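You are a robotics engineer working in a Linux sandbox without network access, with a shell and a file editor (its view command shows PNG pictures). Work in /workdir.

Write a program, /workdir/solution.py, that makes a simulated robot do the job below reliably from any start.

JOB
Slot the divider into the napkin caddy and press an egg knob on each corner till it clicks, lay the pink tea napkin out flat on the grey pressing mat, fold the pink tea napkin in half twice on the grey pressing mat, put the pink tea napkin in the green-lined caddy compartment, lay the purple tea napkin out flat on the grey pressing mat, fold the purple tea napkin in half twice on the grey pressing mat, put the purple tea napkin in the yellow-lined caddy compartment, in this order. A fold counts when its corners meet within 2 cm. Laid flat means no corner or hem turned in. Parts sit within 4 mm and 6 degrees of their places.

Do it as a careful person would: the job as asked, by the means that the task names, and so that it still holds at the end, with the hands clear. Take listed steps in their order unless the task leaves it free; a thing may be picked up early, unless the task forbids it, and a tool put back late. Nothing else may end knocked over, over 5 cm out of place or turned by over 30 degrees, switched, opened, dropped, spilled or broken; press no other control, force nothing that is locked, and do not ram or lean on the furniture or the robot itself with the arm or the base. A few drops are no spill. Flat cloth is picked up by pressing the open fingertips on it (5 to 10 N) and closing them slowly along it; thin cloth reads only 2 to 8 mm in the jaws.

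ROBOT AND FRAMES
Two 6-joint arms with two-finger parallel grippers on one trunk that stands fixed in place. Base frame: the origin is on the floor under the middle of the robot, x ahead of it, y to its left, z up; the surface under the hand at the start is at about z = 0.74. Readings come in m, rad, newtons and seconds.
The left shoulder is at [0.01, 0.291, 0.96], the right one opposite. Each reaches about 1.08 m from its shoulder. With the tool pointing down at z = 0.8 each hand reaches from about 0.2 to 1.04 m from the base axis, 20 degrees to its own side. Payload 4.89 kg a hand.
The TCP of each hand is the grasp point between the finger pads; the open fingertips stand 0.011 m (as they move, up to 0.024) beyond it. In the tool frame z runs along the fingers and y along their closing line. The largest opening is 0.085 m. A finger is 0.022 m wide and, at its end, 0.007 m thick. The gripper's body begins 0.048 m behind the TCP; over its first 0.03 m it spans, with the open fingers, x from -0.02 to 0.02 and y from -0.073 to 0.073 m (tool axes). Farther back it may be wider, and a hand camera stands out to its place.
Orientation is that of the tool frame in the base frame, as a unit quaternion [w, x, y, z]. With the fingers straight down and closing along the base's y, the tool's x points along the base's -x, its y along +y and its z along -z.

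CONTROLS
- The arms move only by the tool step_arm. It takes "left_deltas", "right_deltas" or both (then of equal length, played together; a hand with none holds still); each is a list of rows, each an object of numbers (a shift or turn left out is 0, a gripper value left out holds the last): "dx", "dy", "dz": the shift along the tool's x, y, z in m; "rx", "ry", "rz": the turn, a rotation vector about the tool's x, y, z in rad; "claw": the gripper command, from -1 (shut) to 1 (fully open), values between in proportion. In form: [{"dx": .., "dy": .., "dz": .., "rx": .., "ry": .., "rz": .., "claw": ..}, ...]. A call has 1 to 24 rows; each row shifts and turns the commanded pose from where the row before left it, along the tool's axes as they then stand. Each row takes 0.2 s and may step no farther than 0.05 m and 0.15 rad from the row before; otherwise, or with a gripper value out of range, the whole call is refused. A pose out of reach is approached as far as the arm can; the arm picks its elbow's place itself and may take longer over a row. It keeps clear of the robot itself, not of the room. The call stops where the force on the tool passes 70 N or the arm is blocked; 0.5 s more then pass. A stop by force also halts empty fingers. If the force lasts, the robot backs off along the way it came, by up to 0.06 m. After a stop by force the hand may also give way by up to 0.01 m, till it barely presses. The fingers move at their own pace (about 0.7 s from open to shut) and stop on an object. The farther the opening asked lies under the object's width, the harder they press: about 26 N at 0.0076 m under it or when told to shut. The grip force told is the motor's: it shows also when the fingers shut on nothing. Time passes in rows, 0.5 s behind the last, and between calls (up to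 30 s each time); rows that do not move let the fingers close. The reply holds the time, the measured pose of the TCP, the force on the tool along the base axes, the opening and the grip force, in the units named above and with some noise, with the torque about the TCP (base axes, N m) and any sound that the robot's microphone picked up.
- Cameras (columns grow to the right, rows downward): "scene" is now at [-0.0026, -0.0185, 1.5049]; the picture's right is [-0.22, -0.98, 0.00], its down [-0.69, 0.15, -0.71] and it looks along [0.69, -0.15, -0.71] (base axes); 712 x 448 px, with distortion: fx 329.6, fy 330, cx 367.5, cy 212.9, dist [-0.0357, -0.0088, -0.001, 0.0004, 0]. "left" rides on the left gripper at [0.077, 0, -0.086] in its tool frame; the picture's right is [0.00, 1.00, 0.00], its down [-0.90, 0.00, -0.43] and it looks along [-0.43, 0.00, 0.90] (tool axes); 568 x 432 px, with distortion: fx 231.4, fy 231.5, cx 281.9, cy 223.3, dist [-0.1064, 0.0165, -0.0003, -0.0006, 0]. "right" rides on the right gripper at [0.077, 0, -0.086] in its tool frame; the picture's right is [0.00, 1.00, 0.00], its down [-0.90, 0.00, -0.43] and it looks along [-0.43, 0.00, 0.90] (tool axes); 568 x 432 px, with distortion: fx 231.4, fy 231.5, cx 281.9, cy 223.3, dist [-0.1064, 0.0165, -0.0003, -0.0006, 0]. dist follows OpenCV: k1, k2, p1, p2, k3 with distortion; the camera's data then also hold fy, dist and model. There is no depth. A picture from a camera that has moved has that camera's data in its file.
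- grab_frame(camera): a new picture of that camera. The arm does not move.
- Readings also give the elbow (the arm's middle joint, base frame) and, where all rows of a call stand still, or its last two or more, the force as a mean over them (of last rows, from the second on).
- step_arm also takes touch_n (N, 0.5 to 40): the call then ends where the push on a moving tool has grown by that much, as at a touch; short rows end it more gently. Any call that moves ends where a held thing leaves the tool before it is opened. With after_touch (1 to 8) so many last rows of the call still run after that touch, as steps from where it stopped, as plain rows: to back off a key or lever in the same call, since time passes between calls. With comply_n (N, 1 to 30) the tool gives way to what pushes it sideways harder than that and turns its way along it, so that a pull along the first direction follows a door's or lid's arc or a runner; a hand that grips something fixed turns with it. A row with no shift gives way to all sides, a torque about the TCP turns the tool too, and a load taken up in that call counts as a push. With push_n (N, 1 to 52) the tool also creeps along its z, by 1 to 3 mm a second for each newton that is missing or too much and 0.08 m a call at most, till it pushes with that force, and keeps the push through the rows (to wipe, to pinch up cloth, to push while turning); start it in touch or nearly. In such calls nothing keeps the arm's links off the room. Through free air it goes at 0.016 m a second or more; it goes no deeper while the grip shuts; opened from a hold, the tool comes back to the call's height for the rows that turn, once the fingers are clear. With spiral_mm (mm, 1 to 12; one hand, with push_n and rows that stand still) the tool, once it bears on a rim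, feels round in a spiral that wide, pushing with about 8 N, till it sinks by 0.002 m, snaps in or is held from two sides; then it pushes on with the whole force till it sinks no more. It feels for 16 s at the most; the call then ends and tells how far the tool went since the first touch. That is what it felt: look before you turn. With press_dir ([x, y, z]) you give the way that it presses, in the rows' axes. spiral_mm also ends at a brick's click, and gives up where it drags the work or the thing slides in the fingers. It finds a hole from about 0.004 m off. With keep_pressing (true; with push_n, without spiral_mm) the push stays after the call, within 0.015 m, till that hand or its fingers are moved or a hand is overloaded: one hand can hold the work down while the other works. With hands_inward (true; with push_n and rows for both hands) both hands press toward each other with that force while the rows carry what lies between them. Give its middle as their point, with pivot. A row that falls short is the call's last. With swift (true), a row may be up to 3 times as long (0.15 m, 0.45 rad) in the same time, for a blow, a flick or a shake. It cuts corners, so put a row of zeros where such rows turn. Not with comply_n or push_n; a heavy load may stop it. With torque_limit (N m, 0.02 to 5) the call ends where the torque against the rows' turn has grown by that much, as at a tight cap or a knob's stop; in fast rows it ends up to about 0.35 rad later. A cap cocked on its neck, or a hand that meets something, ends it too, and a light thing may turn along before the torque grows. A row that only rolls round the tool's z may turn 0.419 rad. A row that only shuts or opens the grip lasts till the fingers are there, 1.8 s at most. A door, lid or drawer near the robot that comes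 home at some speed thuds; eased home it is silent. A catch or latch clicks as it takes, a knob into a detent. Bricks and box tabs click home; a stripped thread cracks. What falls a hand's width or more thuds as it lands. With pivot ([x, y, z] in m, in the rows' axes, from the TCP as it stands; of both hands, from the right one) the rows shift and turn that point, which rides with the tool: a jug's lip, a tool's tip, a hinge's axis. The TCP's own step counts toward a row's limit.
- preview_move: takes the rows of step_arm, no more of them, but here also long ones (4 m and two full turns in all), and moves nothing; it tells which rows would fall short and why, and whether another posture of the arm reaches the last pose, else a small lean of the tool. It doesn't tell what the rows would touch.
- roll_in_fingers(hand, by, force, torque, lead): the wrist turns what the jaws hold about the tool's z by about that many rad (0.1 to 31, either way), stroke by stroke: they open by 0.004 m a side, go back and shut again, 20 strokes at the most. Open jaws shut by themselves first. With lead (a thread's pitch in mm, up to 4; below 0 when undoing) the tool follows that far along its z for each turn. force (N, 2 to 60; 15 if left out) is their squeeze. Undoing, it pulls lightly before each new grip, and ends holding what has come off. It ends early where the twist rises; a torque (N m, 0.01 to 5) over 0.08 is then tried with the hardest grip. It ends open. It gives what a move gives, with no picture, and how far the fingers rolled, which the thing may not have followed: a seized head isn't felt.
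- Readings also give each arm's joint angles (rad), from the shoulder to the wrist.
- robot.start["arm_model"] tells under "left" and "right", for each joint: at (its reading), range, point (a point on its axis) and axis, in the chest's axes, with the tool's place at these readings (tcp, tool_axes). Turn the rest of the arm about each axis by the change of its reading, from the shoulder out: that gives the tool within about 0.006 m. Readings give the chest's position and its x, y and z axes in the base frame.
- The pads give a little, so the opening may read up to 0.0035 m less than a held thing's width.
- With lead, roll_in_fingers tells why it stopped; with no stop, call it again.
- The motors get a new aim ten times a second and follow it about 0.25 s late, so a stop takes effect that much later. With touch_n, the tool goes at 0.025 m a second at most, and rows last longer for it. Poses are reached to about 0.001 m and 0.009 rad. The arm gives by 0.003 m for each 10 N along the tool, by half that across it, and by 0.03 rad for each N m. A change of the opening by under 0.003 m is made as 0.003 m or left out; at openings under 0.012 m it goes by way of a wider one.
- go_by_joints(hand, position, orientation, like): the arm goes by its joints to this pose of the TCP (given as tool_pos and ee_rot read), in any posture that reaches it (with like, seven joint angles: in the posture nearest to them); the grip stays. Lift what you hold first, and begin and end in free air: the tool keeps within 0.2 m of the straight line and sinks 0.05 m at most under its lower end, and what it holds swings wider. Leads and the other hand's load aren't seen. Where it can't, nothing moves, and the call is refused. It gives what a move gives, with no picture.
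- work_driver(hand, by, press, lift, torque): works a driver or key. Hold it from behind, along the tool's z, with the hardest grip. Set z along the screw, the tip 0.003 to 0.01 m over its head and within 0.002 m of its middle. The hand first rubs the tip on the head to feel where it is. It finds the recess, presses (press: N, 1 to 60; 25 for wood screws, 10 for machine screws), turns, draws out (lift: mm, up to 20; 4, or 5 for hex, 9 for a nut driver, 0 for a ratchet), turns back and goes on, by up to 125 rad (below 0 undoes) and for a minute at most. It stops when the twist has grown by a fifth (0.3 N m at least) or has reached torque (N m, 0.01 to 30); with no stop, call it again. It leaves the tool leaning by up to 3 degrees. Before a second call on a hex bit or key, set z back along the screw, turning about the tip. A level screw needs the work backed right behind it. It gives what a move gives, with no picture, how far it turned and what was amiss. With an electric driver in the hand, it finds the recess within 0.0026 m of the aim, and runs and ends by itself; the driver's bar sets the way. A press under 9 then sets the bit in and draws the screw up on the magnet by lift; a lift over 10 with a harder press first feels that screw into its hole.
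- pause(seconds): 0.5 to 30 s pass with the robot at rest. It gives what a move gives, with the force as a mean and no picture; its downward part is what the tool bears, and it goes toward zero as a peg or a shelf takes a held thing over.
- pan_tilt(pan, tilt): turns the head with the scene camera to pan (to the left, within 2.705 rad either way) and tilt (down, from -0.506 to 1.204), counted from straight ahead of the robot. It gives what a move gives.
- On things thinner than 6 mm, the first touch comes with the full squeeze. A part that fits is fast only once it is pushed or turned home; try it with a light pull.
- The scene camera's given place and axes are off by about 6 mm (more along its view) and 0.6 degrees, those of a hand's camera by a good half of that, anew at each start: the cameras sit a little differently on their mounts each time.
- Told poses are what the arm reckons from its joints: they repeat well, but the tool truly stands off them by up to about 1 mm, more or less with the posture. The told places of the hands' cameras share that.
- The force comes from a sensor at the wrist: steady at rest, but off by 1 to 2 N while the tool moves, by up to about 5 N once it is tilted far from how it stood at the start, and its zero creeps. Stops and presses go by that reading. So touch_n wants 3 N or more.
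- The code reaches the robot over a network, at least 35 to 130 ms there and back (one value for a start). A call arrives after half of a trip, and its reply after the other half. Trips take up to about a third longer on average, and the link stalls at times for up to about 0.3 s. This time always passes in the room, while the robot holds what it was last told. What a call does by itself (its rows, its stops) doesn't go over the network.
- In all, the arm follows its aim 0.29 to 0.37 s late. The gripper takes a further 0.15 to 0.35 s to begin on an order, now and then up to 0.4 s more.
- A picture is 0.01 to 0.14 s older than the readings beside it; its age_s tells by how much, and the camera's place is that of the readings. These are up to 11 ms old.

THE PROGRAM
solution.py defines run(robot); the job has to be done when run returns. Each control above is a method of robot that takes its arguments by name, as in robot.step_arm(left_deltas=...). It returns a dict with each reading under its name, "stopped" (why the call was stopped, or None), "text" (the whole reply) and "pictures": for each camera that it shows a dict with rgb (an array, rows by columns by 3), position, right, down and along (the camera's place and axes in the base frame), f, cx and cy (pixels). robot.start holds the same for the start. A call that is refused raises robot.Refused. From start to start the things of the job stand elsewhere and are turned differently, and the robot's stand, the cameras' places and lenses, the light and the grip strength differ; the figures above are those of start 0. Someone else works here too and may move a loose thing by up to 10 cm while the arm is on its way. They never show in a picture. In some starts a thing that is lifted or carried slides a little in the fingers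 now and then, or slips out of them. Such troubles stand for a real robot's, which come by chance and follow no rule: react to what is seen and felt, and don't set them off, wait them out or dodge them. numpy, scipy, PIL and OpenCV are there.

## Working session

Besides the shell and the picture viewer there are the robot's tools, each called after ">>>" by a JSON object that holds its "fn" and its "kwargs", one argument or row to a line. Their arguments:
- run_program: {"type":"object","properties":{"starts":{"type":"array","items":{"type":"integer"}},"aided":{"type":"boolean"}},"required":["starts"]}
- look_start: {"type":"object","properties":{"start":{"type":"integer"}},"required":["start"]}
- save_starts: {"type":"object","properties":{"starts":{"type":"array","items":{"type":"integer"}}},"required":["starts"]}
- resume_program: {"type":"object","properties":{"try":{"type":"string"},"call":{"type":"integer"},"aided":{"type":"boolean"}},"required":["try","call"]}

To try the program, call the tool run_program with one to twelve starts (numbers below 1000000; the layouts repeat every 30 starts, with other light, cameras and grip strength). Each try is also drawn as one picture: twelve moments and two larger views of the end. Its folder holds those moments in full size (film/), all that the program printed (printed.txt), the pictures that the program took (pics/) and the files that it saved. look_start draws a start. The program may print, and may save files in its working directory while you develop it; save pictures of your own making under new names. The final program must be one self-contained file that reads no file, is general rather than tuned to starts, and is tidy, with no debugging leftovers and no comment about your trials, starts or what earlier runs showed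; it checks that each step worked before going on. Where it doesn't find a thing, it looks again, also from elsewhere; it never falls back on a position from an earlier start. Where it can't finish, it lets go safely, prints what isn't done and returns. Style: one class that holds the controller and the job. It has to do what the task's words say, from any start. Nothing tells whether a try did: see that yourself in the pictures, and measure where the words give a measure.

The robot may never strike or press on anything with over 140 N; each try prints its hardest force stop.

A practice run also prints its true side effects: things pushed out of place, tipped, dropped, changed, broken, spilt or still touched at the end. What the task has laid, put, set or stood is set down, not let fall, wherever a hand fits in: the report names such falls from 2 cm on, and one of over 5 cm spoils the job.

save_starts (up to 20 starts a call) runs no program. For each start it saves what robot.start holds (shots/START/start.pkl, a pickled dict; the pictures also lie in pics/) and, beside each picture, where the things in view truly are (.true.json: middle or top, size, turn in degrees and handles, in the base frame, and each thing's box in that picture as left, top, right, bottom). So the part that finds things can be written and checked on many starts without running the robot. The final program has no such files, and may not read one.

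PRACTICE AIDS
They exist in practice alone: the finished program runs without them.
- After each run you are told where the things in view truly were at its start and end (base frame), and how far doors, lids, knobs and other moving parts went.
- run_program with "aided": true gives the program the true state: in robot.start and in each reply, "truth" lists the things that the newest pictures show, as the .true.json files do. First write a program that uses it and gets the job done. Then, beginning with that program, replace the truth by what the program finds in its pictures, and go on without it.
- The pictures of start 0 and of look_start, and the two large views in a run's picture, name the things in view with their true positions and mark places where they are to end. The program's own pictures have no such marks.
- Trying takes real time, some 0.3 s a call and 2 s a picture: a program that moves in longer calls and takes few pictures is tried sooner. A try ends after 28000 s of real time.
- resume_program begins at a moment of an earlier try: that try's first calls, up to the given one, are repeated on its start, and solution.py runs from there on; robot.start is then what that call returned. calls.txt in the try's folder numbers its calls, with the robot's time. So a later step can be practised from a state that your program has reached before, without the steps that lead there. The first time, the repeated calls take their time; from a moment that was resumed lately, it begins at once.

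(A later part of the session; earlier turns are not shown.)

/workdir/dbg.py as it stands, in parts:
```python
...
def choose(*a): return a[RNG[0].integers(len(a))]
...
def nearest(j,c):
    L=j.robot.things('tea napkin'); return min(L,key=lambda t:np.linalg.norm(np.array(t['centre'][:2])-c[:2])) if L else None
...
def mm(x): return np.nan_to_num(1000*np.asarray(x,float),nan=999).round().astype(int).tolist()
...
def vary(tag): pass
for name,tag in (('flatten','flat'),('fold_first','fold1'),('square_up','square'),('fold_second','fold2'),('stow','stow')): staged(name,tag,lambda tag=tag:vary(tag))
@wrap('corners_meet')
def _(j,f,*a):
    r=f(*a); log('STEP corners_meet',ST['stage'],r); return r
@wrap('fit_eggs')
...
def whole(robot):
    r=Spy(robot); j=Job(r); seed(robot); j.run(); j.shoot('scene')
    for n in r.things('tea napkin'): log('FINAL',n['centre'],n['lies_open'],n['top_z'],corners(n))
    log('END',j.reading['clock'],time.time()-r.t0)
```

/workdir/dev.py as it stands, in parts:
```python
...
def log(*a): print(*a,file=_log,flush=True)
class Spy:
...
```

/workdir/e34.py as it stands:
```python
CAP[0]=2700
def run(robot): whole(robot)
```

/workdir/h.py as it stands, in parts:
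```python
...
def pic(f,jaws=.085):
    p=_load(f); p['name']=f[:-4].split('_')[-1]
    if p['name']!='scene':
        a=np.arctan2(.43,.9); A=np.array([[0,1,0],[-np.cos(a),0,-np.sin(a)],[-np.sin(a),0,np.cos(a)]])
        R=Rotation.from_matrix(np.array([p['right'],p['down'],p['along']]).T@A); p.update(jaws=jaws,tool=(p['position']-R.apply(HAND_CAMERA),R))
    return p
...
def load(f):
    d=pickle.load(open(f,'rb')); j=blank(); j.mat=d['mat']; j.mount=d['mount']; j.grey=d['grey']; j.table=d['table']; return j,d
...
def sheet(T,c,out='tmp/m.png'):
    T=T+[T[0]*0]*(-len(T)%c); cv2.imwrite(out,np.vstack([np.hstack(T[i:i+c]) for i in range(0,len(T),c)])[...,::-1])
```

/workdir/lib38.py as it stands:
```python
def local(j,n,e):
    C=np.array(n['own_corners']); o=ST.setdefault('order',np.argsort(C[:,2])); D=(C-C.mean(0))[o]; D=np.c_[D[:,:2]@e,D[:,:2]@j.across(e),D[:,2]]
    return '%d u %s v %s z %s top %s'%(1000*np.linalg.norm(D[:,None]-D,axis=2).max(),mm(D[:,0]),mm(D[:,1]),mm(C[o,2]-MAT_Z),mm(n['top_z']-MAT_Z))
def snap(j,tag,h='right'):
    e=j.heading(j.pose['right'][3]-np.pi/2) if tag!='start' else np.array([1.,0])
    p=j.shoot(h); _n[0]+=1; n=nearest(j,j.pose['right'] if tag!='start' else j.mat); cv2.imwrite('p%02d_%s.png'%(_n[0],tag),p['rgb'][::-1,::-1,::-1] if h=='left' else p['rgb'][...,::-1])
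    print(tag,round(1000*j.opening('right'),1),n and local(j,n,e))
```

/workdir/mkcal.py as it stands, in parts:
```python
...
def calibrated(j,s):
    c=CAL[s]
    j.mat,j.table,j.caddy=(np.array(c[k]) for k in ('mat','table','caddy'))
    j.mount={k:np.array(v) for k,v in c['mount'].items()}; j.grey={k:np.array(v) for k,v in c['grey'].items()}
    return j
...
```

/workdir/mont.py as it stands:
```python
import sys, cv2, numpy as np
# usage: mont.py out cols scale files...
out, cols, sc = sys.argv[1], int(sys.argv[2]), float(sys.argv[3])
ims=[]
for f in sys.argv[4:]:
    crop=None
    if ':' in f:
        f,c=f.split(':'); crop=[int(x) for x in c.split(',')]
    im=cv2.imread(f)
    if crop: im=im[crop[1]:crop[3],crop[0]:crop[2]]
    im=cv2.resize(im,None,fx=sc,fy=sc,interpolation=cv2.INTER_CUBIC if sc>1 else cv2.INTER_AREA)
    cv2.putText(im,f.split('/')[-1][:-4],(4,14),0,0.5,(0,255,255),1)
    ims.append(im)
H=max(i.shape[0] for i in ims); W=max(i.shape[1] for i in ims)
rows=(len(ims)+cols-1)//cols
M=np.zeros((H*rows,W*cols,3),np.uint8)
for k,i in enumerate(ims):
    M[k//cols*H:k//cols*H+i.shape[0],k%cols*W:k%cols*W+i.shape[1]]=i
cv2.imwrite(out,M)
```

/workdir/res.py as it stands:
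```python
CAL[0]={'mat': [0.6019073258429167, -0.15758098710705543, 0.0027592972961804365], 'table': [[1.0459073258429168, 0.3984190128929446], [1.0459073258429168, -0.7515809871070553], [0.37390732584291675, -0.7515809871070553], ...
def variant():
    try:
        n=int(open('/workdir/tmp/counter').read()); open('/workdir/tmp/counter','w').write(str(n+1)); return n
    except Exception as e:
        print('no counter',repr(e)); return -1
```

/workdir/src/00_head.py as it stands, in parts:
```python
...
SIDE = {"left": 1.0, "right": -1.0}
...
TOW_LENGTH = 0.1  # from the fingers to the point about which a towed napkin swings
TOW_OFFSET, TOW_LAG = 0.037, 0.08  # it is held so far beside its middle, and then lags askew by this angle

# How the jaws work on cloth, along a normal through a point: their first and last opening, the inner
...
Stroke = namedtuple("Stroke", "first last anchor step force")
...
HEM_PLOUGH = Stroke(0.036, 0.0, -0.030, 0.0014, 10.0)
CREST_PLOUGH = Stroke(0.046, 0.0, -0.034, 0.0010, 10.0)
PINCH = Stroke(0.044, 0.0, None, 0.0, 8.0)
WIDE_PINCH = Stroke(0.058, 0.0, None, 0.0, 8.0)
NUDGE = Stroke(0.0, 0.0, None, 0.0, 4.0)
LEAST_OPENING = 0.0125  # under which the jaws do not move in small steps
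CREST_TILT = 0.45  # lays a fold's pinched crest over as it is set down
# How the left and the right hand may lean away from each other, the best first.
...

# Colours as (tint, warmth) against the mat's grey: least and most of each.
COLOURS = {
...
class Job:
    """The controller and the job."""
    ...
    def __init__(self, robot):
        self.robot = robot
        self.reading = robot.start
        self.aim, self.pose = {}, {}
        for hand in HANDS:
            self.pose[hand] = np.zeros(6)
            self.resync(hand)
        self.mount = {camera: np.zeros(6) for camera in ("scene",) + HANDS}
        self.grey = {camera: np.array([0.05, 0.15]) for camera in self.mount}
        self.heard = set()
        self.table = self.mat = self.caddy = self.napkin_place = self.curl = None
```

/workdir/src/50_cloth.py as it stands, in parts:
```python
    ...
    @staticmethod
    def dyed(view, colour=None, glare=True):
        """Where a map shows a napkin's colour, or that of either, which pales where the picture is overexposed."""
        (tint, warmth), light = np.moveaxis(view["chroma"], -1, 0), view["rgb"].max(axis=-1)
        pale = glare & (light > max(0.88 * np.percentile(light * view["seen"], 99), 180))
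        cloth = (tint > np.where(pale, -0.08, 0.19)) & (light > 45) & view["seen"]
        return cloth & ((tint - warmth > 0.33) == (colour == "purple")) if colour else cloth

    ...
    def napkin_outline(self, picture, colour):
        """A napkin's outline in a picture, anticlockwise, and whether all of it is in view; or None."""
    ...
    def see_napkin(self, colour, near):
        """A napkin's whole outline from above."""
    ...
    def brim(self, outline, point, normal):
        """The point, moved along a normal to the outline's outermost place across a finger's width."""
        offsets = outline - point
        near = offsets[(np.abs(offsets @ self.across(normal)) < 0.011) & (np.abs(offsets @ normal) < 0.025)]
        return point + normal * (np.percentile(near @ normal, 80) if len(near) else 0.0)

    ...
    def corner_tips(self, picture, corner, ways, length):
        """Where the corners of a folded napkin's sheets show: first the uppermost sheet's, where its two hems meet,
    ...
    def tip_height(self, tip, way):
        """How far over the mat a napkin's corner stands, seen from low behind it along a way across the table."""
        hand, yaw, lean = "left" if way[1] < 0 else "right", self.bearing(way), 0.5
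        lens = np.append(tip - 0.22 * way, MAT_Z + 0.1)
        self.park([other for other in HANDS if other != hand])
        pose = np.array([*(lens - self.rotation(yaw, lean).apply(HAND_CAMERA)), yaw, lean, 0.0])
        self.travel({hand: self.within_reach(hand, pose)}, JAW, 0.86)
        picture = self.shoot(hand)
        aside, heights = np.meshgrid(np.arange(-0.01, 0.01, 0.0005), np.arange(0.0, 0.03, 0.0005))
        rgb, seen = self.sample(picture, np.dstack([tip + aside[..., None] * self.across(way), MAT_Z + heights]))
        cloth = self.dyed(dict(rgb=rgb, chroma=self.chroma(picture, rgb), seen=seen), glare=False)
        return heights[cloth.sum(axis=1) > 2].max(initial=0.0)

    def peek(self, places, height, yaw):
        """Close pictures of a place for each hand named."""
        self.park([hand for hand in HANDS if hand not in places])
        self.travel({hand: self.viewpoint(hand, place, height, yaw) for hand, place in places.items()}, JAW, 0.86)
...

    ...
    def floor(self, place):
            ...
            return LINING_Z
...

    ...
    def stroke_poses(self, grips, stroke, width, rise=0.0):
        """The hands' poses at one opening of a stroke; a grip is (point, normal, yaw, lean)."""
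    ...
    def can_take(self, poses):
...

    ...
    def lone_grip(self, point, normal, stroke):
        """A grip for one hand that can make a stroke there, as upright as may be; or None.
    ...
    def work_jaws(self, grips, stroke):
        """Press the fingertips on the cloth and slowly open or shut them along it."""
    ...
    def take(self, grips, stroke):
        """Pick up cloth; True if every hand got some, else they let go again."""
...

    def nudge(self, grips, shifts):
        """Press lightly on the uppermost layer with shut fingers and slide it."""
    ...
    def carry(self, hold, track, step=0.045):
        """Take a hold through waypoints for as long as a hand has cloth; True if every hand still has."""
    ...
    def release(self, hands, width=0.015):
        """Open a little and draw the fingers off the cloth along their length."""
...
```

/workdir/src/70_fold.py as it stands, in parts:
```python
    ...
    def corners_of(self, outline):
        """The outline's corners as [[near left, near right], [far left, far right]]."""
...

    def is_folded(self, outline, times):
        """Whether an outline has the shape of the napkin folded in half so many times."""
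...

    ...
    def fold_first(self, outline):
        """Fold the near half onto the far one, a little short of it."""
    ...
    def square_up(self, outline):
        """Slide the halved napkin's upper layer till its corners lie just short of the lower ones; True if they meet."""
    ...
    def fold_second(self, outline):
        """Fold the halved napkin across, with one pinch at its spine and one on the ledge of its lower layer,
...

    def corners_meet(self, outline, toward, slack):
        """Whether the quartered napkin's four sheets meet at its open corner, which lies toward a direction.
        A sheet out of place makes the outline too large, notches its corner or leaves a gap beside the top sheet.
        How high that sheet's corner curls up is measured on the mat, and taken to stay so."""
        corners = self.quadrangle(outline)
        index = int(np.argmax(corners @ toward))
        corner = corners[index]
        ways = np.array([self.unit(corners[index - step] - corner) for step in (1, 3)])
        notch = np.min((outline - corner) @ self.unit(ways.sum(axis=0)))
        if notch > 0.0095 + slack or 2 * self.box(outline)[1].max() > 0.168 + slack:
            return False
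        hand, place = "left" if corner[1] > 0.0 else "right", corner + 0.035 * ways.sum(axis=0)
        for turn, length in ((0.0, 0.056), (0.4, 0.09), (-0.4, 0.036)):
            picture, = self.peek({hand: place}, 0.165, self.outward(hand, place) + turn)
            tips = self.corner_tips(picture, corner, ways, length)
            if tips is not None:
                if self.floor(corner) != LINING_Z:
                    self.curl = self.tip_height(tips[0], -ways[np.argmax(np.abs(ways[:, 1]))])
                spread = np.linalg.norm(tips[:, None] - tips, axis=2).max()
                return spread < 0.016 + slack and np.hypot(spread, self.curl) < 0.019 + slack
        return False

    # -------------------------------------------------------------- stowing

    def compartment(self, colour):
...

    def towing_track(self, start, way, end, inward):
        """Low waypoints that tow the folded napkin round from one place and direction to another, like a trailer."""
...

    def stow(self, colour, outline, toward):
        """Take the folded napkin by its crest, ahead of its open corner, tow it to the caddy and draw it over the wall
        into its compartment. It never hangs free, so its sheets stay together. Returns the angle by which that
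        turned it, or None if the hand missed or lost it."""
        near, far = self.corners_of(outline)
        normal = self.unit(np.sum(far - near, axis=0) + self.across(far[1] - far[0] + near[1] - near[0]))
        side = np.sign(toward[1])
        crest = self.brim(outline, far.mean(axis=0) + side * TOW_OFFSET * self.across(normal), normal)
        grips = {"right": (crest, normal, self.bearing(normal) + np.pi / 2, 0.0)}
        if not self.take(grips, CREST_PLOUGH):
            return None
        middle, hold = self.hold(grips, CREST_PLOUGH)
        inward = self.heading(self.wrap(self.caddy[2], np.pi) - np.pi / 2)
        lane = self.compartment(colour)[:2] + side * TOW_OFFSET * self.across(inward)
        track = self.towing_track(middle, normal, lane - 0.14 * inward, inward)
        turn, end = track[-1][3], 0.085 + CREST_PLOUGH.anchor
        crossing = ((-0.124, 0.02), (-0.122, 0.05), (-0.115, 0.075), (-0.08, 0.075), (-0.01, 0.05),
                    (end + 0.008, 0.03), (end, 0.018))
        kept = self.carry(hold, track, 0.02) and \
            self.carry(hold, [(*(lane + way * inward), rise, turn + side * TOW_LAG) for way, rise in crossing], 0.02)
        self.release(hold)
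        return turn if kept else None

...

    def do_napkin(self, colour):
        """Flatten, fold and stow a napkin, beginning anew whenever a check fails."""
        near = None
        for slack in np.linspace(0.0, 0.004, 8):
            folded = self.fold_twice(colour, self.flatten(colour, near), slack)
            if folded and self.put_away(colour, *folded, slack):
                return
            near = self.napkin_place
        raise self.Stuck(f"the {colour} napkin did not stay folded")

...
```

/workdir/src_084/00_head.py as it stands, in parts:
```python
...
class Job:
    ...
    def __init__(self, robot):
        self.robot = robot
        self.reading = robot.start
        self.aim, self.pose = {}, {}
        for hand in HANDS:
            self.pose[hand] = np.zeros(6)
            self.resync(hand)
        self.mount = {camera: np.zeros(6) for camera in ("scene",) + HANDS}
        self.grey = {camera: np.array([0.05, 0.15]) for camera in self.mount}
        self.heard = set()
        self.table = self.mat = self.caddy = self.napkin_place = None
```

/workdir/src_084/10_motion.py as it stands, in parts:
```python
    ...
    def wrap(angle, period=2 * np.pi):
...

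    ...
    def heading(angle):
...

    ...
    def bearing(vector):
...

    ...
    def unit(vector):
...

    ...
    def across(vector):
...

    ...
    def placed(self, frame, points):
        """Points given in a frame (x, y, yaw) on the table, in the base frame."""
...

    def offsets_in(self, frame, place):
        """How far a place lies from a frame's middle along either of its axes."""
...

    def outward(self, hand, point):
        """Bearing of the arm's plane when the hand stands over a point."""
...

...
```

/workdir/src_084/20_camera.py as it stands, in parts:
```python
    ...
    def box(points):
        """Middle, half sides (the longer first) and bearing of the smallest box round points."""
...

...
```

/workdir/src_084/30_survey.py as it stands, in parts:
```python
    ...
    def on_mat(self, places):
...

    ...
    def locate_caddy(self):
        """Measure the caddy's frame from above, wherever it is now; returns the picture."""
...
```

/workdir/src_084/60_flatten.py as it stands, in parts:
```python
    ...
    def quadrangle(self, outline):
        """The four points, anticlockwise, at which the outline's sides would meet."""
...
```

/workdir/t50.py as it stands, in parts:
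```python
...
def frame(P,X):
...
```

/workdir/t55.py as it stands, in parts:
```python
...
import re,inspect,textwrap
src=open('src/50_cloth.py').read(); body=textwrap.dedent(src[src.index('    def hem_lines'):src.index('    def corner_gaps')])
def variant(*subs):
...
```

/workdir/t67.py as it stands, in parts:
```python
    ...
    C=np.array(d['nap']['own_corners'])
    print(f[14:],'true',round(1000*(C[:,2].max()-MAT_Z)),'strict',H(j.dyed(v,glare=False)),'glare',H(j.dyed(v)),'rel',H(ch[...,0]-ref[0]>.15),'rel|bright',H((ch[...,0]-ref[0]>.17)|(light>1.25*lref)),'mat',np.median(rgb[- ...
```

View /workdir/runs/085_start120/film.png

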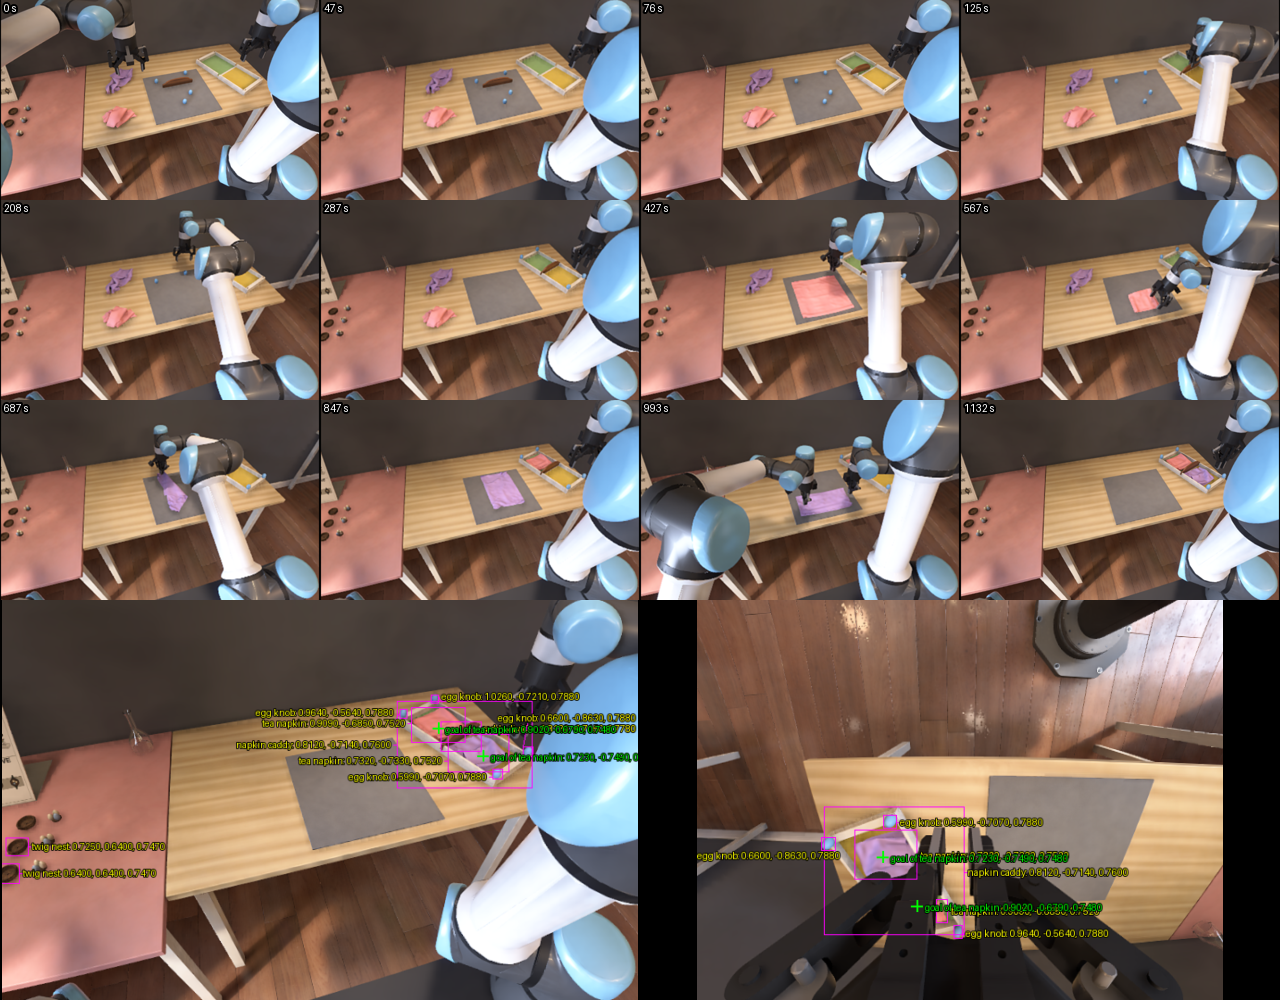

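```bash
cd /workdir; cp -r src src_085; python3 - <<'E'
import re
p='src/70_fold.py'; s=open(p).read()
a=s.index('    def corners_meet('); b=s.index('    # -------------------------------------------------------------- stowing')
s=s[:a]+'''    def open_corner(self, outline, axes):
        """The quartered napkin's open corner, from which two axes lead roughly toward its crest and its spine;
        None if its uppermost sheet cannot be made out."""
        corners = self.quadrangle(outline)
        index = int(np.argmin(corners @ axes.sum(axis=0)))
        place = corners[index]
        ways = np.array(sorted((self.unit(corners[index - step] - place) for step in (1, 3)), key=axes[1].dot))
        hand, target = "left" if place[1] > 0.0 else "right", place + 0.035 * ways.sum(axis=0)
        for turn, length in ((0.0, 0.056), (0.4, 0.09), (-0.4, 0.036)):
            picture, = self.peek({hand: target}, 0.165, self.outward(hand, target) + turn)
            tips = self.corner_tips(picture, place, ways, length)
            if tips is not None:
                return Corner(place, ways, tips)
        return None

    def corners_meet(self, outline, corner, curl, slack):
        """Whether the four sheets meet at the open corner, where the uppermost one curls up so high.
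        A sheet out of place makes the outline too large, notches its corner or leaves a gap beside the top sheet."""
        notch = np.min((outline - corner.place) @ self.unit(corner.ways.sum(axis=0)))
        spread = np.linalg.norm(corner.tips[:, None] - corner.tips, axis=2).max()
        return notch < 0.0095 + slack and 2 * self.box(outline)[1].max() < 0.168 + slack and \\
            spread < 0.016 + slack and np.hypot(spread, curl) < 0.019 + slack

    def shortfall(self, corner):
        """How far the uppermost sheet's corner lies short of the hindmost one, toward the crest."""
        return np.max((corner.tips[0] - corner.tips) @ corner.ways[0])

'''+s[b:]
a=s.index('    def stow('); b=s.index('    def do_napkin(')
s=s[:a]+'''    def lead_top(self, corner):
        """Slide the upper sheets back a little on the mat, since towing draws them ahead of the lower ones."""
        grips = self.lone_grip(corner.tips[0] + 0.026 * corner.ways.sum(axis=0), corner.ways[0], NUDGE)
        self.nudge(grips, [-(self.shortfall(corner) + TOW_SLIP) * corner.ways[0]])

    def stow(self, colour, outline, axes):
        """Take the folded napkin by its crest, tow it to the caddy and draw it over the wall into its compartment.
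        It never hangs free, so its sheets stay together. Returns the angle by which that turned it,
        or None if the hand missed or lost it."""
        near, far = self.corners_of(outline)
        normal = self.unit(np.sum(far - near, axis=0) + self.across(far[1] - far[0] + near[1] - near[0]))
        side = -np.sign(axes[1] @ self.across(normal))
        crest = self.brim(outline, far.mean(axis=0) + side * TOW_OFFSET * self.across(normal), normal)
        grips = {"right": (crest, normal, self.bearing(normal) + np.pi / 2, 0.0)}
        if not self.take(grips, CREST_PLOUGH):
            return None
        middle, hold = self.hold(grips, CREST_PLOUGH)
        inward = self.heading(self.wrap(self.caddy[2], np.pi) - np.pi / 2)
        lane = self.compartment(colour)[:2] + side * (TOW_OFFSET - 0.003) * self.across(inward)
        track = self.towing_track(middle, normal, lane - 0.14 * inward, inward)
        turn, end = track[-1][3], 0.087 + CREST_PLOUGH.anchor
        crossing = ((-0.124, 0.02), (-0.122, 0.05), (-0.115, 0.075), (-0.08, 0.075), (-0.01, 0.05),
                    (end + 0.008, 0.03), (end, 0.018))
        kept = self.carry(hold, track, 0.02) and \\
            self.carry(hold, [(*(lane + way * inward), rise, turn + side * TOW_LAG) for way, rise in crossing], 0.02)
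        self.release(hold)
        return turn if kept else None

    def draw_top(self, colour, corner):
        """In the compartment, pin the lower sheets with one finger and draw the uppermost one up to it
        with the other. False if there is nothing to gain."""
        frame, (ahead, aside) = self.compartment(colour), corner.ways
        top = corner.tips[0] + 0.02 * aside
        pin = top - (self.shortfall(corner) - 0.004) * ahead
        local = self.placed(np.array([0, 0, -frame[2]]), pin - frame[:2])
        pin = self.placed(frame, np.clip(local, (-0.066, -0.075), (0.066, 0.075)))
        way = (top - pin) @ ahead
        stroke = DRAW._replace(first=DRAW.last + way)
        grips = {"right": (pin, ahead, self.wrap(self.bearing(ahead) + np.pi / 2, np.pi), 0.0)}
        if way < 0.005 or not all(self.can_take(self.stroke_poses(grips, stroke, width)) for width in stroke[:2]):
            return False
        self.work_jaws(grips, stroke)
        return True

    # ------------------------------------------------------------- the job

    def fold_twice(self, colour, outline, slack):
        """Fold the flat napkin into a quarter; returns its open corner and how high that curls up, or None."""
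        if not self.fold_first(outline):
            return None
        outline = self.see_napkin(colour, self.mat[:2])
        if not (self.is_folded(outline, 1) and self.on_mat(outline) and self.square_up(outline)):
            return None
        hand = self.fold_second(self.see_napkin(colour, outline.mean(axis=0)))
        if not hand:
            return None
        outline = self.see_napkin(colour, outline.mean(axis=0))
        corner = self.is_folded(outline, 2) and self.on_mat(outline) and self.open_corner(outline, np.diag([1, SIDE[hand]]))
        if not corner:
            return None
        curl = self.tip_height(corner.tips[0], -corner.ways[1])
        return (corner, curl) if self.corners_meet(outline, corner, curl, slack) else None

    def put_away(self, colour, corner, curl, slack):
        """Put the folded napkin in its compartment; True if it lies there, still folded."""
        self.lead_top(corner)
        for _ in range(3):
            self.locate_caddy()
            outline = self.see_napkin(colour, self.napkin_place)
            if not (self.is_folded(outline, 2) and self.on_mat(outline)):
                return False
            turn = self.stow(colour, outline, corner.ways)
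            if turn is not None:
                return self.settle(colour, self.placed(np.array([0, 0, turn]), corner.ways), curl, slack)
        return False

    def settle(self, colour, axes, curl, slack):
        """Even out the stowed napkin's sheets; True if it lies in its compartment with its corners met."""
        for attempt in range(3):
            outline = self.see_napkin(colour, self.compartment(colour)[:2])
            inside = self.offsets_in(self.compartment(colour), outline).max() < 0.098
            corner = inside and self.is_folded(outline, 2) and self.open_corner(outline, axes)
            if not corner or attempt == 2 or not self.draw_top(colour, corner):
                break
        return bool(corner) and self.corners_meet(outline, corner, curl, slack)

'''+s[b:]
open(p,'w').write(s)
p='src/00_head.py'; s=open(p).read()
s=s.replace("TOW_OFFSET, TOW_LAG = 0.037, 0.08  # it is held so far beside its middle, and then lags askew by this angle\n","TOW_OFFSET, TOW_LAG = 0.025, 0.11  # it is held so far beside its middle, and then lags askew by this angle\nTOW_SLIP = 0.004  # how far its uppermost sheet is slid beyond the others beforehand\n")
s=s.replace("CREST_PLOUGH = Stroke(0.046, 0.0, -0.034, 0.0010, 10.0)","CREST_PLOUGH = Stroke(0.037, 0.0, -0.027, 0.0030, 13.0)")
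s=s.replace("NUDGE = Stroke(0.0, 0.0, None, 0.0, 4.0)\n","NUDGE = Stroke(0.0, 0.0, None, 0.0, 4.0)\nDRAW = Stroke(0.030, 0.020, 0.0, -0.0018, 6.0)\n")
s=s.replace("# Colours as (tint","# A quartered napkin's open corner: the outline's corner, the ways from there to the crest of the second\n# fold and to the spine of the first, and the places where its sheets end, the uppermost one first.\nCorner = namedtuple(\"Corner\", \"place ways tips\")\n\n# Colours as (tint")
s=s.replace("self.napkin_place = self.curl = None","self.napkin_place = None")
open(p,'w').write(s)
p='src/50_cloth.py'; s=open(p).read()
s=s.replace('''    def dyed(view, colour=None, glare=True):
        """Where a map shows a napkin's colour, or that of either, which pales where the picture is overexposed."""''','''    def dyed(view, colour=None, sure=False):
        """Where a map shows a napkin's colour, or that of either. It pales where the picture is overexposed:
        white passes for it there, unless the colour is to be sure."""''')
s=s.replace("pale = glare & (light > max(0.88 * np.percentile(light * view[\"seen\"], 99), 180))","pale = light > max(0.88 * np.percentile(light * view[\"seen\"], 99), 180)")
s=s.replace("np.where(pale, -0.08, 0.19)","np.where(pale, 0.08 if sure else -0.08, 0.19)").replace("glare=False","sure=True")
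s=s.replace("        return heights[cloth.sum(axis=1) > 2].max(initial=0.0)","        return heights[cloth.sum(axis=1) > 2].max(initial=0.008) - 0.002")
open(p,'w').write(s)
E
grep -n "glare" src/*.py; sed -n 1,58p src/10_motion.py
cat > t69.py <<'E'
from h import *
import sys
bad=0;n=0
for f in sorted(glob.glob('runs/085_*/d*.pkl')+glob.glob('runs/066_*/d*.pkl'))[::3]:
    j,d=load(f); j.caddy=d['caddy']; r=j.napkin_outline(d['pic'],d['colour']); n+=1
    if r is None or np.abs(j.box(r[0])[0]-j.box(d['outline'])[0]).max()>.002 or np.abs(j.box(r[0])[1]-j.box(d['outline'])[1]).max()>.002: print(f,r and (j.box(r[0]),j.box(d['outline'])))
print(n)
j,d=load('runs/085_start126/d15.pkl'); r=j.napkin_outline(pic('runs/085_start126/pics/316_right.png'),'pink'); print(r and j.box(r[0]))
E
python3 t69.py; sed -i 's/glare=False/sure=True/' t67.py; python3 t67.py | cut -c1-42 | tr '\n' ';'
```

```text
src/40_assembly.py:14:        The less of it shows brown, as under glare, the farther they are looked for."""
    # ------------------------------------------------------------ geometry

    @staticmethod
    def wrap(angle, period=2 * np.pi):
        return (angle + period / 2) % period - period / 2

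    @staticmethod
    def heading(angle):
        return np.array([np.cos(angle), np.sin(angle)])

    @staticmethod
    def bearing(vector):
        return float(np.arctan2(vector[1], vector[0]))

    @staticmethod
    def unit(vector):
        return vector / max(np.linalg.norm(vector), 1e-9)

    @staticmethod
    def across(vector):
        return np.array([-vector[1], vector[0]])

    @staticmethod
    def rotation(yaw, lean, roll=0.0):
        return Rotation.from_euler("ZXY", [yaw, roll, np.pi - lean])

    @staticmethod
    def posed(place, z, yaw, lean=0.0, roll=0.0):
        return np.array([place[0], place[1], z, yaw, lean, roll])

    @staticmethod
    def raised(pose, dz):
        return pose + [0, 0, dz, 0, 0, 0]

    def placed(self, frame, points):
        """Points given in a frame (x, y, yaw) on the table, in the base frame."""
        points = np.array(points, float)
        along = self.heading(frame[2])
        points[..., :2] = frame[:2] + points[..., :1] * along + points[..., 1:2] * self.across(along)
        return points

    def offsets_in(self, frame, place):
        """How far a place lies from a frame's middle along either of its axes."""
        return np.abs(self.placed(frame * [0, 0, -1], np.asarray(place)[..., :2] - frame[:2]))

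    def outward(self, hand, point):
        """Bearing of the arm's plane when the hand stands over a point."""
        offset = np.asarray(point[:2]) - [SHOULDER[0], SIDE[hand] * SHOULDER[1]]
        return self.bearing(offset) + SIDE[hand] * np.arcsin(min(ARM_OFFSET / np.linalg.norm(offset), 1.0))

    def skeleton(self, hand, pose):
        """Where the camera, the flange and the wrist's three joints are in a pose."""
        rotation = self.rotation(*pose[3:])
        camera, flange, wrist = pose[:3] + rotation.apply([HAND_CAMERA, [0, 0, -FLANGE], [0, 0, -TOOL_LENGTH]])
        normal = np.append(self.across(self.heading(self.outward(hand, wrist))), 0.0)
        bend = wrist - WRIST_LINK * self.unit(np.cross(flange - wrist, normal))
        return np.array([camera, flange, wrist, bend, bend + SIDE[hand] * ARM_OFFSET * normal])

198
(array([ 0.6422, -0.4372]), array([0.0779, 0.0749]), np.float64(3.10079955043445))
116/t15.pkl true 15 strict 18 glare 18 rel;116/t35.pkl true 12 strict 13 glare 13 rel;117/t19.pkl true 9 strict 11 glare 11 rel ;117/t43.pkl true 17 strict 22 glare 22 rel;118/t14.pkl true 8 strict 10 glare 10 rel ;118/t33.pkl true 17 strict 20 glare 20 rel;119/t22.pkl true 16 strict 0 glare 30 rel ;119/t37.pkl true 14 strict 5 glare 30 rel ;120/t15.pkl true 7 strict 8 glare 8 rel 8 ;120/t40.pkl true 16 strict 16 glare 16 rel;121/t18.pkl true 9 strict 12 glare 12 rel ;121/t35.pkl true 16 strict 7 glare 7 rel 7;122/t19.pkl true 7 strict 12 glare 12 rel ;122/t37.pkl true 10 strict 14 glare 14 rel;123/t17.pkl true 18 strict 19 glare 19 rel;123/t34.pkl true 7 strict 9 glare 9 rel 10;124/t19.pkl true 5 strict 6 glare 6 rel 7 ;124/t40.pkl true 10 strict 12 glare 12 rel;125/t15.pkl true 16 strict 20 glare 20 rel;126/t14.pkl true 9 strict 8 glare 8 rel 7 ;127/t15.pkl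 true 10 strict 12 glare 12 rel;127/t33.pkl true 5 strict 12 glare 12 rel ;
```

```bash
cd /workdir; python3 - <<'E'
s=open('dbg.py').read()
s=s.replace("('stow','stow')): staged","('stow','stow'),('lead_top','lead'),('draw_top','draw')): staged")
s=s.replace("""    r=f(*a); log('STEP corners_meet',ST['stage'],r); return r""","""    r=f(*a); o,c=a[:2]; n=nearest(j,c.place); C=np.array(n['own_corners']) if n else np.zeros((4,3))
    log('STEP corners_meet',ST['stage'],r,'notch',mm(np.min((o-c.place)@j.unit(c.ways.sum(0)))),'box',mm(2*j.box(o)[1].max()),'spread',mm(np.linalg.norm(c.tips[:,None]-c.tips,axis=2).max()),'curl',mm(a[2]),'F',mm(np.linalg.norm(C[:,None]-C,axis=2).max())); return r
@wrap('open_corner')
def _(j,f,o,axes):
    c=f(o,axes); n=c and nearest(j,c.place)
    if n:
        C=np.array(n['own_corners']); C=C[::-1] if ST.get('rev') else C; D=C[:,:2]-c.tips[0]
        log('CORNER',ST['stage'],'F',mm(np.linalg.norm(C[:,None]-C,axis=2).max()),'short',mm(j.shortfall(c)),'u',mm(D@c.ways[0]),'v',mm(D@c.ways[1]),'z',mm(C[:,2]-j.floor(c.place)),'tips',mm((c.tips[1:]-c.tips[0])@c.ways.T))
    else: log('CORNER',ST['stage'],c is not None)
    return c
@wrap('fold_second')
def _(j,f,o):
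    r=f(o); ST['rev']=r=='left'; return r""")
open('dbg.py','w').write(s)
E
cat > e46.py <<'E'
def run(robot):
    r=Spy(robot); j=calibrated(Job(r),0); n=variant()
    hand=j.fold_second(j.see_napkin('pink',j.mat[:2])); outline=j.see_napkin('pink',j.mat[:2])
    corner=j.open_corner(outline,np.diag([1,SIDE[hand]]))
    if n==0: j.lead_top=lambda c:0
    print(j.put_away('pink',corner,.01,0.))
E
cat > e47.py <<'E'
CAP[0]=2350
@wrap('corners_meet')
def _(j,f,*a):
    f(*a); return j.shortfall(a[1])<.035
@wrap('lead_top')
def _(j,f,c):
    V['lead']=choose(0,1,1)
    if V['lead']: f(c)
def run(robot): whole(robot)
E
./build.sh e34.py tmp/e21b.py && python3 fake.py 7; echo 0 > tmp/counter; ./build.sh res.py lib38.py e46.py
```

```text
True True
```

>>> {"fn": "resume_program", "kwargs": {
  "try": "066_start115",
  "call": 217,
  "aided": true
}}

```text
start 115: the program ran to its end; ended at 538 s after 56 calls; force stops 0; side effects: none; picture: runs/088_start115/film.png
truly, at the start (base frame, m): napkin caddy middle [0.648, -0.555, 0.76], turned 92.0 degrees; caddy divider middle [0.552, -0.143, 0.771], turned -88.0 degrees; egg knob middle [0.64, -0.166, 0.76], turned -18.0 degrees; egg knob middle [0.584, -0.308, 0.76], turned -5.0 degrees; egg knob middle [0.479, -0.265, 0.76], turned -18.0 degrees; egg knob middle [0.658, -0.115, 0.76], turned -76.0 degrees; tea napkin middle [0.49, 0.192, 0.757], its own corners [[0.531, 0.292, 0.741], [0.503, 0.184, 0.741], [0.466, 0.079, 0.741], [0.483, 0.156, 0.768]], 19% lying open; grey pressing mat top [0.603, -0.158, 0.745], turned -90.0 degrees; green-lined caddy compartment top [0.744, -0.552, 0.748], turned 92.0 degrees; tea napkin middle [0.804, 0.157, 0.756], its own corners [[0.689, 0.162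, 0.75], [0.777, 0.122, 0.741], [0.911, 0.125, 0.741], [0.791, 0.249, 0.745]], 24% lying open; yellow-lined caddy compartment top [0.552, -0.558, 0.748], turned 92.0 degrees
truly, at the end (base frame, m): napkin caddy middle [0.647, -0.557, 0.76], turned 92.0 degrees; caddy divider middle [0.647, -0.556, 0.778], turned -88.0 degrees; egg knob middle [0.448, -0.479, 0.788], turned -63.0 degrees; egg knob middle [0.846, -0.634, 0.788], turned -25.0 degrees; egg knob middle [0.84, -0.466, 0.788], turned -36.0 degrees; tea napkin middle [0.737, -0.558, 0.752], its own corners [[0.667, -0.491, 0.758], [0.678, -0.49, 0.749], [0.671, -0.477, 0.754], [0.663, -0.499, 0.757]], 26% lying open; grey pressing mat top [0.603, -0.158, 0.745], turned -90.0 degrees; green-lined caddy compartment top [0.743, -0.553, 0.748], turned 92.0 degrees; tea napkin middle [0.804, 0.157, 0.756], its own corners [[0.689, 0.162, 0.75], [0.777, 0.122, 0.741], [0.911, 0.125, 0.741], [0.791, 0.249, 0.745]], 24% lying open; yellow-lined caddy compartment top [0.551, -0.56, 0.748], turned 92.0 degrees; twig nest middle [0.54, 0.79, 0.747], turned -90.0 degrees; twig nest middle [0.625, 0.79, 0.747], turned -90.0 degrees
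False
```

```bash
cd /workdir; d=runs/088_start115; grep -v "^  \." $d/log.txt | grep -v "^GAPS\|^PEEK" | cut -c1-220 | tail -20; grep -B3 -A2 "PRESS" $d/log.txt | tail -14 | cut -c1-150; python3 mont.py tmp/m.png 3 1.1 $(ls $d/pics/*_right.png | tail -6)
```

```text
PRESS True [58, 0] {'l': [0.631, -0.16, -3.102, 0.27], 'r': [0.511, -0.165, 0.039, 0.27]}
BITE fold2 True 2 pinch 58 [(2.3, 29), (8.1, 26)]
STEP fold_second left t=462/123 {}
SEE 3 pink fold2 0.26 0.25 box [158, 155] top 0.763 FOUR 16 [[-1, 0, 4], [4, 5, -5], [-10, -2, -3], [5, -2, 4]]
CORNER fold2 F 17 short 7 u [8, -7, 7, 2] v [0, -1, 7, 1] z [10, 3, 1, 10] tips [[-7, -1]]
SEE 5 pink fold2 0.27 0.25 box [160, 155] top 0.763 FOUR 16 [[-1, 0, 4], [4, 5, -5], [-10, -2, -3], [5, -2, 4]]
PRESS True [37, 0] {'r': [0.665, -0.18, 1.561, 0.0]}
BITE stow True 1 plough 37 [(2.3, 29)]
STEP stow True t=506/252 {}
SEE 6 pink stow 0.26 0.27 box [163, 155] top 0.767 FOUR 32 [[-2, -6, 3], [6, 4, -6], [0, 17, 1], [-4, -15, 3]]
CORNER stow F 32 short 21 u [9, -22, -8, 1] v [-1, 3, 9, 1] z [10, 8, 1, 10] tips [[-21, 2]]
PRESS True [37, 20] {'r': [0.683, -0.492, 0.102, 0.0]}
STEP draw_top True t=520/288 {}
SEE 8 pink draw 0.25 0.26 box [156, 156] top 0.766 FOUR 22 [[-3, -2, 3], [8, 0, -6], [1, 11, 1], [-6, -10, 2]]
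CORNER draw F 22 short 10 u [11, -10, 1, 3] v [0, 6, 13, 2] z [9, 8, 1, 10] tips [[-10, 6], [3, 1], [11, -2]]
PRESS True [26, 20] {'r': [0.684, -0.487, 0.024, 0.0]}
STEP draw_top True t=533/323 {}
SEE 10 pink draw 0.25 0.26 box [157, 155] top 0.766 FOUR 23 [[-3, -2, 3], [8, -1, -6], [1, 12, -1], [-7, -10, 2]]
CORNER draw F 24 short 10 u [11, -11, 2, 3] v [-1, 6, 14, 3] z [9, 6, 1, 10] tips [[-10, 6], [3, 1], [12, -3]]
STEP corners_meet draw False notch 8 box 157 spread 24 curl 10 F 24
--
  . t=513.3/260 n7 r 0.6849 -0.5087 0.8436 f+1.2-0.8+1.4 o38.0 g0 m+0.10+0.15  
  . t=514.7/263 n4 r 0.6846 -0.5086 0.7750 f-0.5-0.7+1.0 o38.0 g0 m+0.10-0.08  
  . t=516.0/268 n3 r 0.6849 -0.5091 0.7723 f-0.9+0.7+5.4 o38.0 g0 m+0.15-0.05 {'push_n': 6.0} 
PRESS True [37, 20] {'r': [0.683, -0.492, 0.102, 0.0]}
  . t=518.6/283 n10 r 0.6847 -0.5011 0.7737 f+0.5-3.2+7.4 o18.7 g1 m+0.17+0.05  
  . t=519.8/288 n3 r 0.6840 -0.4998 0.7887 f-0.6-1.5+0.1 o18.7 g0 m+0.20-0.09  
--
  . t=527.2/297 n7 r 0.6839 -0.4982 0.8439 f+0.2-1.5+0.4 o26.5 g0 m+0.20+0.02  
  . t=528.7/299 n4 r 0.6836 -0.4990 0.7751 f-0.1-0.3+0.8 o26.5 g0 m+0.05-0.04  
  . t=529.9/305 n3 r 0.6839 -0.4992 0.7736 f-0.3-0.9+5.5 o26.5 g0 m+0.19+0.07 {'push_n': 6.0} 
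PRESS True [26, 20] {'r': [0.684, -0.487, 0.024, 0.0]}
  . t=531.3/315 n4 r 0.6841 -0.4966 0.7739 f+0.6-2.5+4.5 o16.4 g0 m+0.18+0.01  
  . t=533.1/323 n3 r 0.6840 -0.4955 0.7903 f+0.5-0.9+0.2 o20.3 g0 m+0.13+0.05  
```

View /workdir/tmp/m.png

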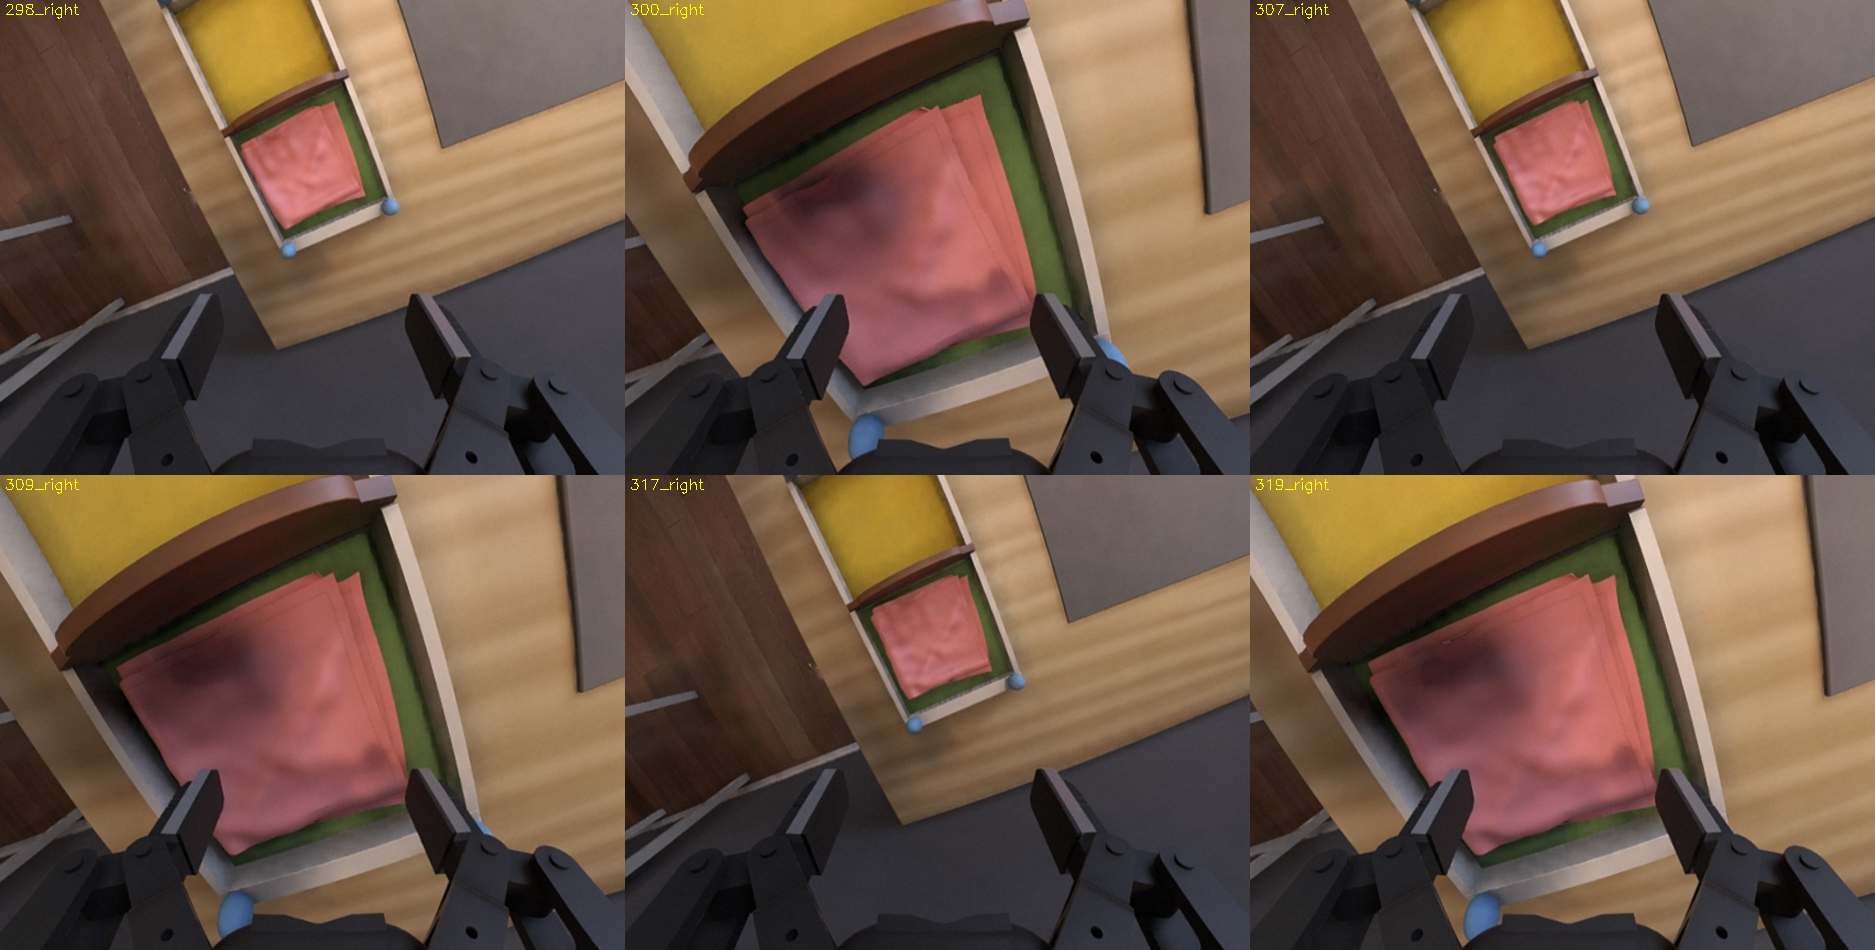

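```bash
cd /workdir; python3 - <<'E'
p='src/70_fold.py'; s=open(p).read()
s=s.replace("top = corner.tips[0] + 0.02 * aside\n        pin = top - (self.shortfall(corner) - 0.004) * ahead","top = corner.tips[0] + 0.015 * aside\n        pin = top - (self.shortfall(corner) - 0.0035) * ahead")
s=s.replace("stroke = DRAW._replace(first=DRAW.last + way)","stroke = DRAW._replace(first=DRAW.last + way + 0.003)").replace("if way < 0.005 or","if way < 0.0065 or")
open(p,'w').write(s)
p='src/00_head.py'; s=open(p).read()
s=s.replace("TOW_SLIP = 0.004","TOW_SLIP = 0.005").replace("DRAW = Stroke(0.030, 0.020,","DRAW = Stroke(0.030, 0.016,")
open(p,'w').write(s)
s=open('dbg.py').read()
s=s.replace("C=C[::-1] if ST.get('rev') else C; D=","C=C[ST.setdefault('ord',np.argsort(C[:,2]))]; D=").replace("ST['rev']=r=='left'","ST.pop('ord',0)")
open('dbg.py','w').write(s)
E
cat t37.py | head -40; ./build.sh e47.py
```

```text
import glob,pickle,sys,re,numpy as np,cv2
r=lambda X:' '.join('%3d'%x for x in np.round(1000*np.asarray(X)))
def seqs(run):
  for d in sorted(glob.glob('runs/%s_start*'%run)):
    cur=None; flat=None
    for l in open(d+'/log.txt'):
        w=l.split()
        if not w: continue
        if w[0]=='SEE':
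            P=pickle.load(open(d+'/d%02d.pkl'%int(w[1]),'rb')); P['n']=int(w[1])
            if w[3]=='flat': flat=P
            elif cur is not None: cur.setdefault(w[3],P)
        if w[0]=='STEP' and w[1]=='fold_first':
            if cur: yield cur
            cur=dict(d=d,flat=flat,lines=[])
        if cur is not None and w[0]!='.': cur['lines'].append(l)
    if cur: yield cur
def ident(c):
    F=np.array(c['flat']['nap']['own_corners']); o=np.argsort(F[:,0]); U=o[:2][np.argsort(-F[o[:2],1])]; L=o[2:][np.argsort(-F[o[2:],1])]
    return [U[0],L[0],L[1],U[1]]
def C(c,k): return np.array(c[k]['nap']['own_corners'])[ident(c)]
if __name__=='__main__':
  R=[]
  for c in seqs(sys.argv[1]):
    s='%s #%2d'%(c['d'][-2:],c['flat']['n'])
    for k in ('fold1','square'):
        if k in c and c[k]['nap']: X=C(c,k); s+=' |%s %s'%(k[0],r([*(X[0]-X[1])[:2],*(X[3]-X[2])[:2]]))
    s+=' N%d'%sum(l.startswith('NUDGE') for l in c['lines'])
    for l in c['lines']:
        if l.startswith('HEM'): a,b,u=map(int,l.split()[-3:]); s+=' mid%2d'%(u-b)
        if l.startswith('STEP fold_second'): s+=' '+re.sub(r"[{}' ]|0\.0|tilt|0(?=\.)",'',l[l.index('{'):].strip())
        if l.startswith('SNAP') and ' pinch ' in l: s+=' '+'/'.join(re.findall(r'\(([-\d.]+),',l))
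    if 'fold2' in c and c['fold2']['nap']:
        X=C(c,'fold2'); X-=X.mean(0); b=cv2.minAreaRect(c['fold2']['outline'].astype(np.float32)); e=np.linalg.norm(X[:,None,:2]-X[:,:2],axis=2).max()
        s+=' | x %s y %s =%d box %s'%(r(X[:,0]),r(X[:,1]),1000*e,r(sorted(b[1])))
        if e<.035: R.append(np.r_[X[:,0],X[:,1]])
    print(s)
  print(r(np.mean(R,0)),'\n',r(np.std(R,0)))
```

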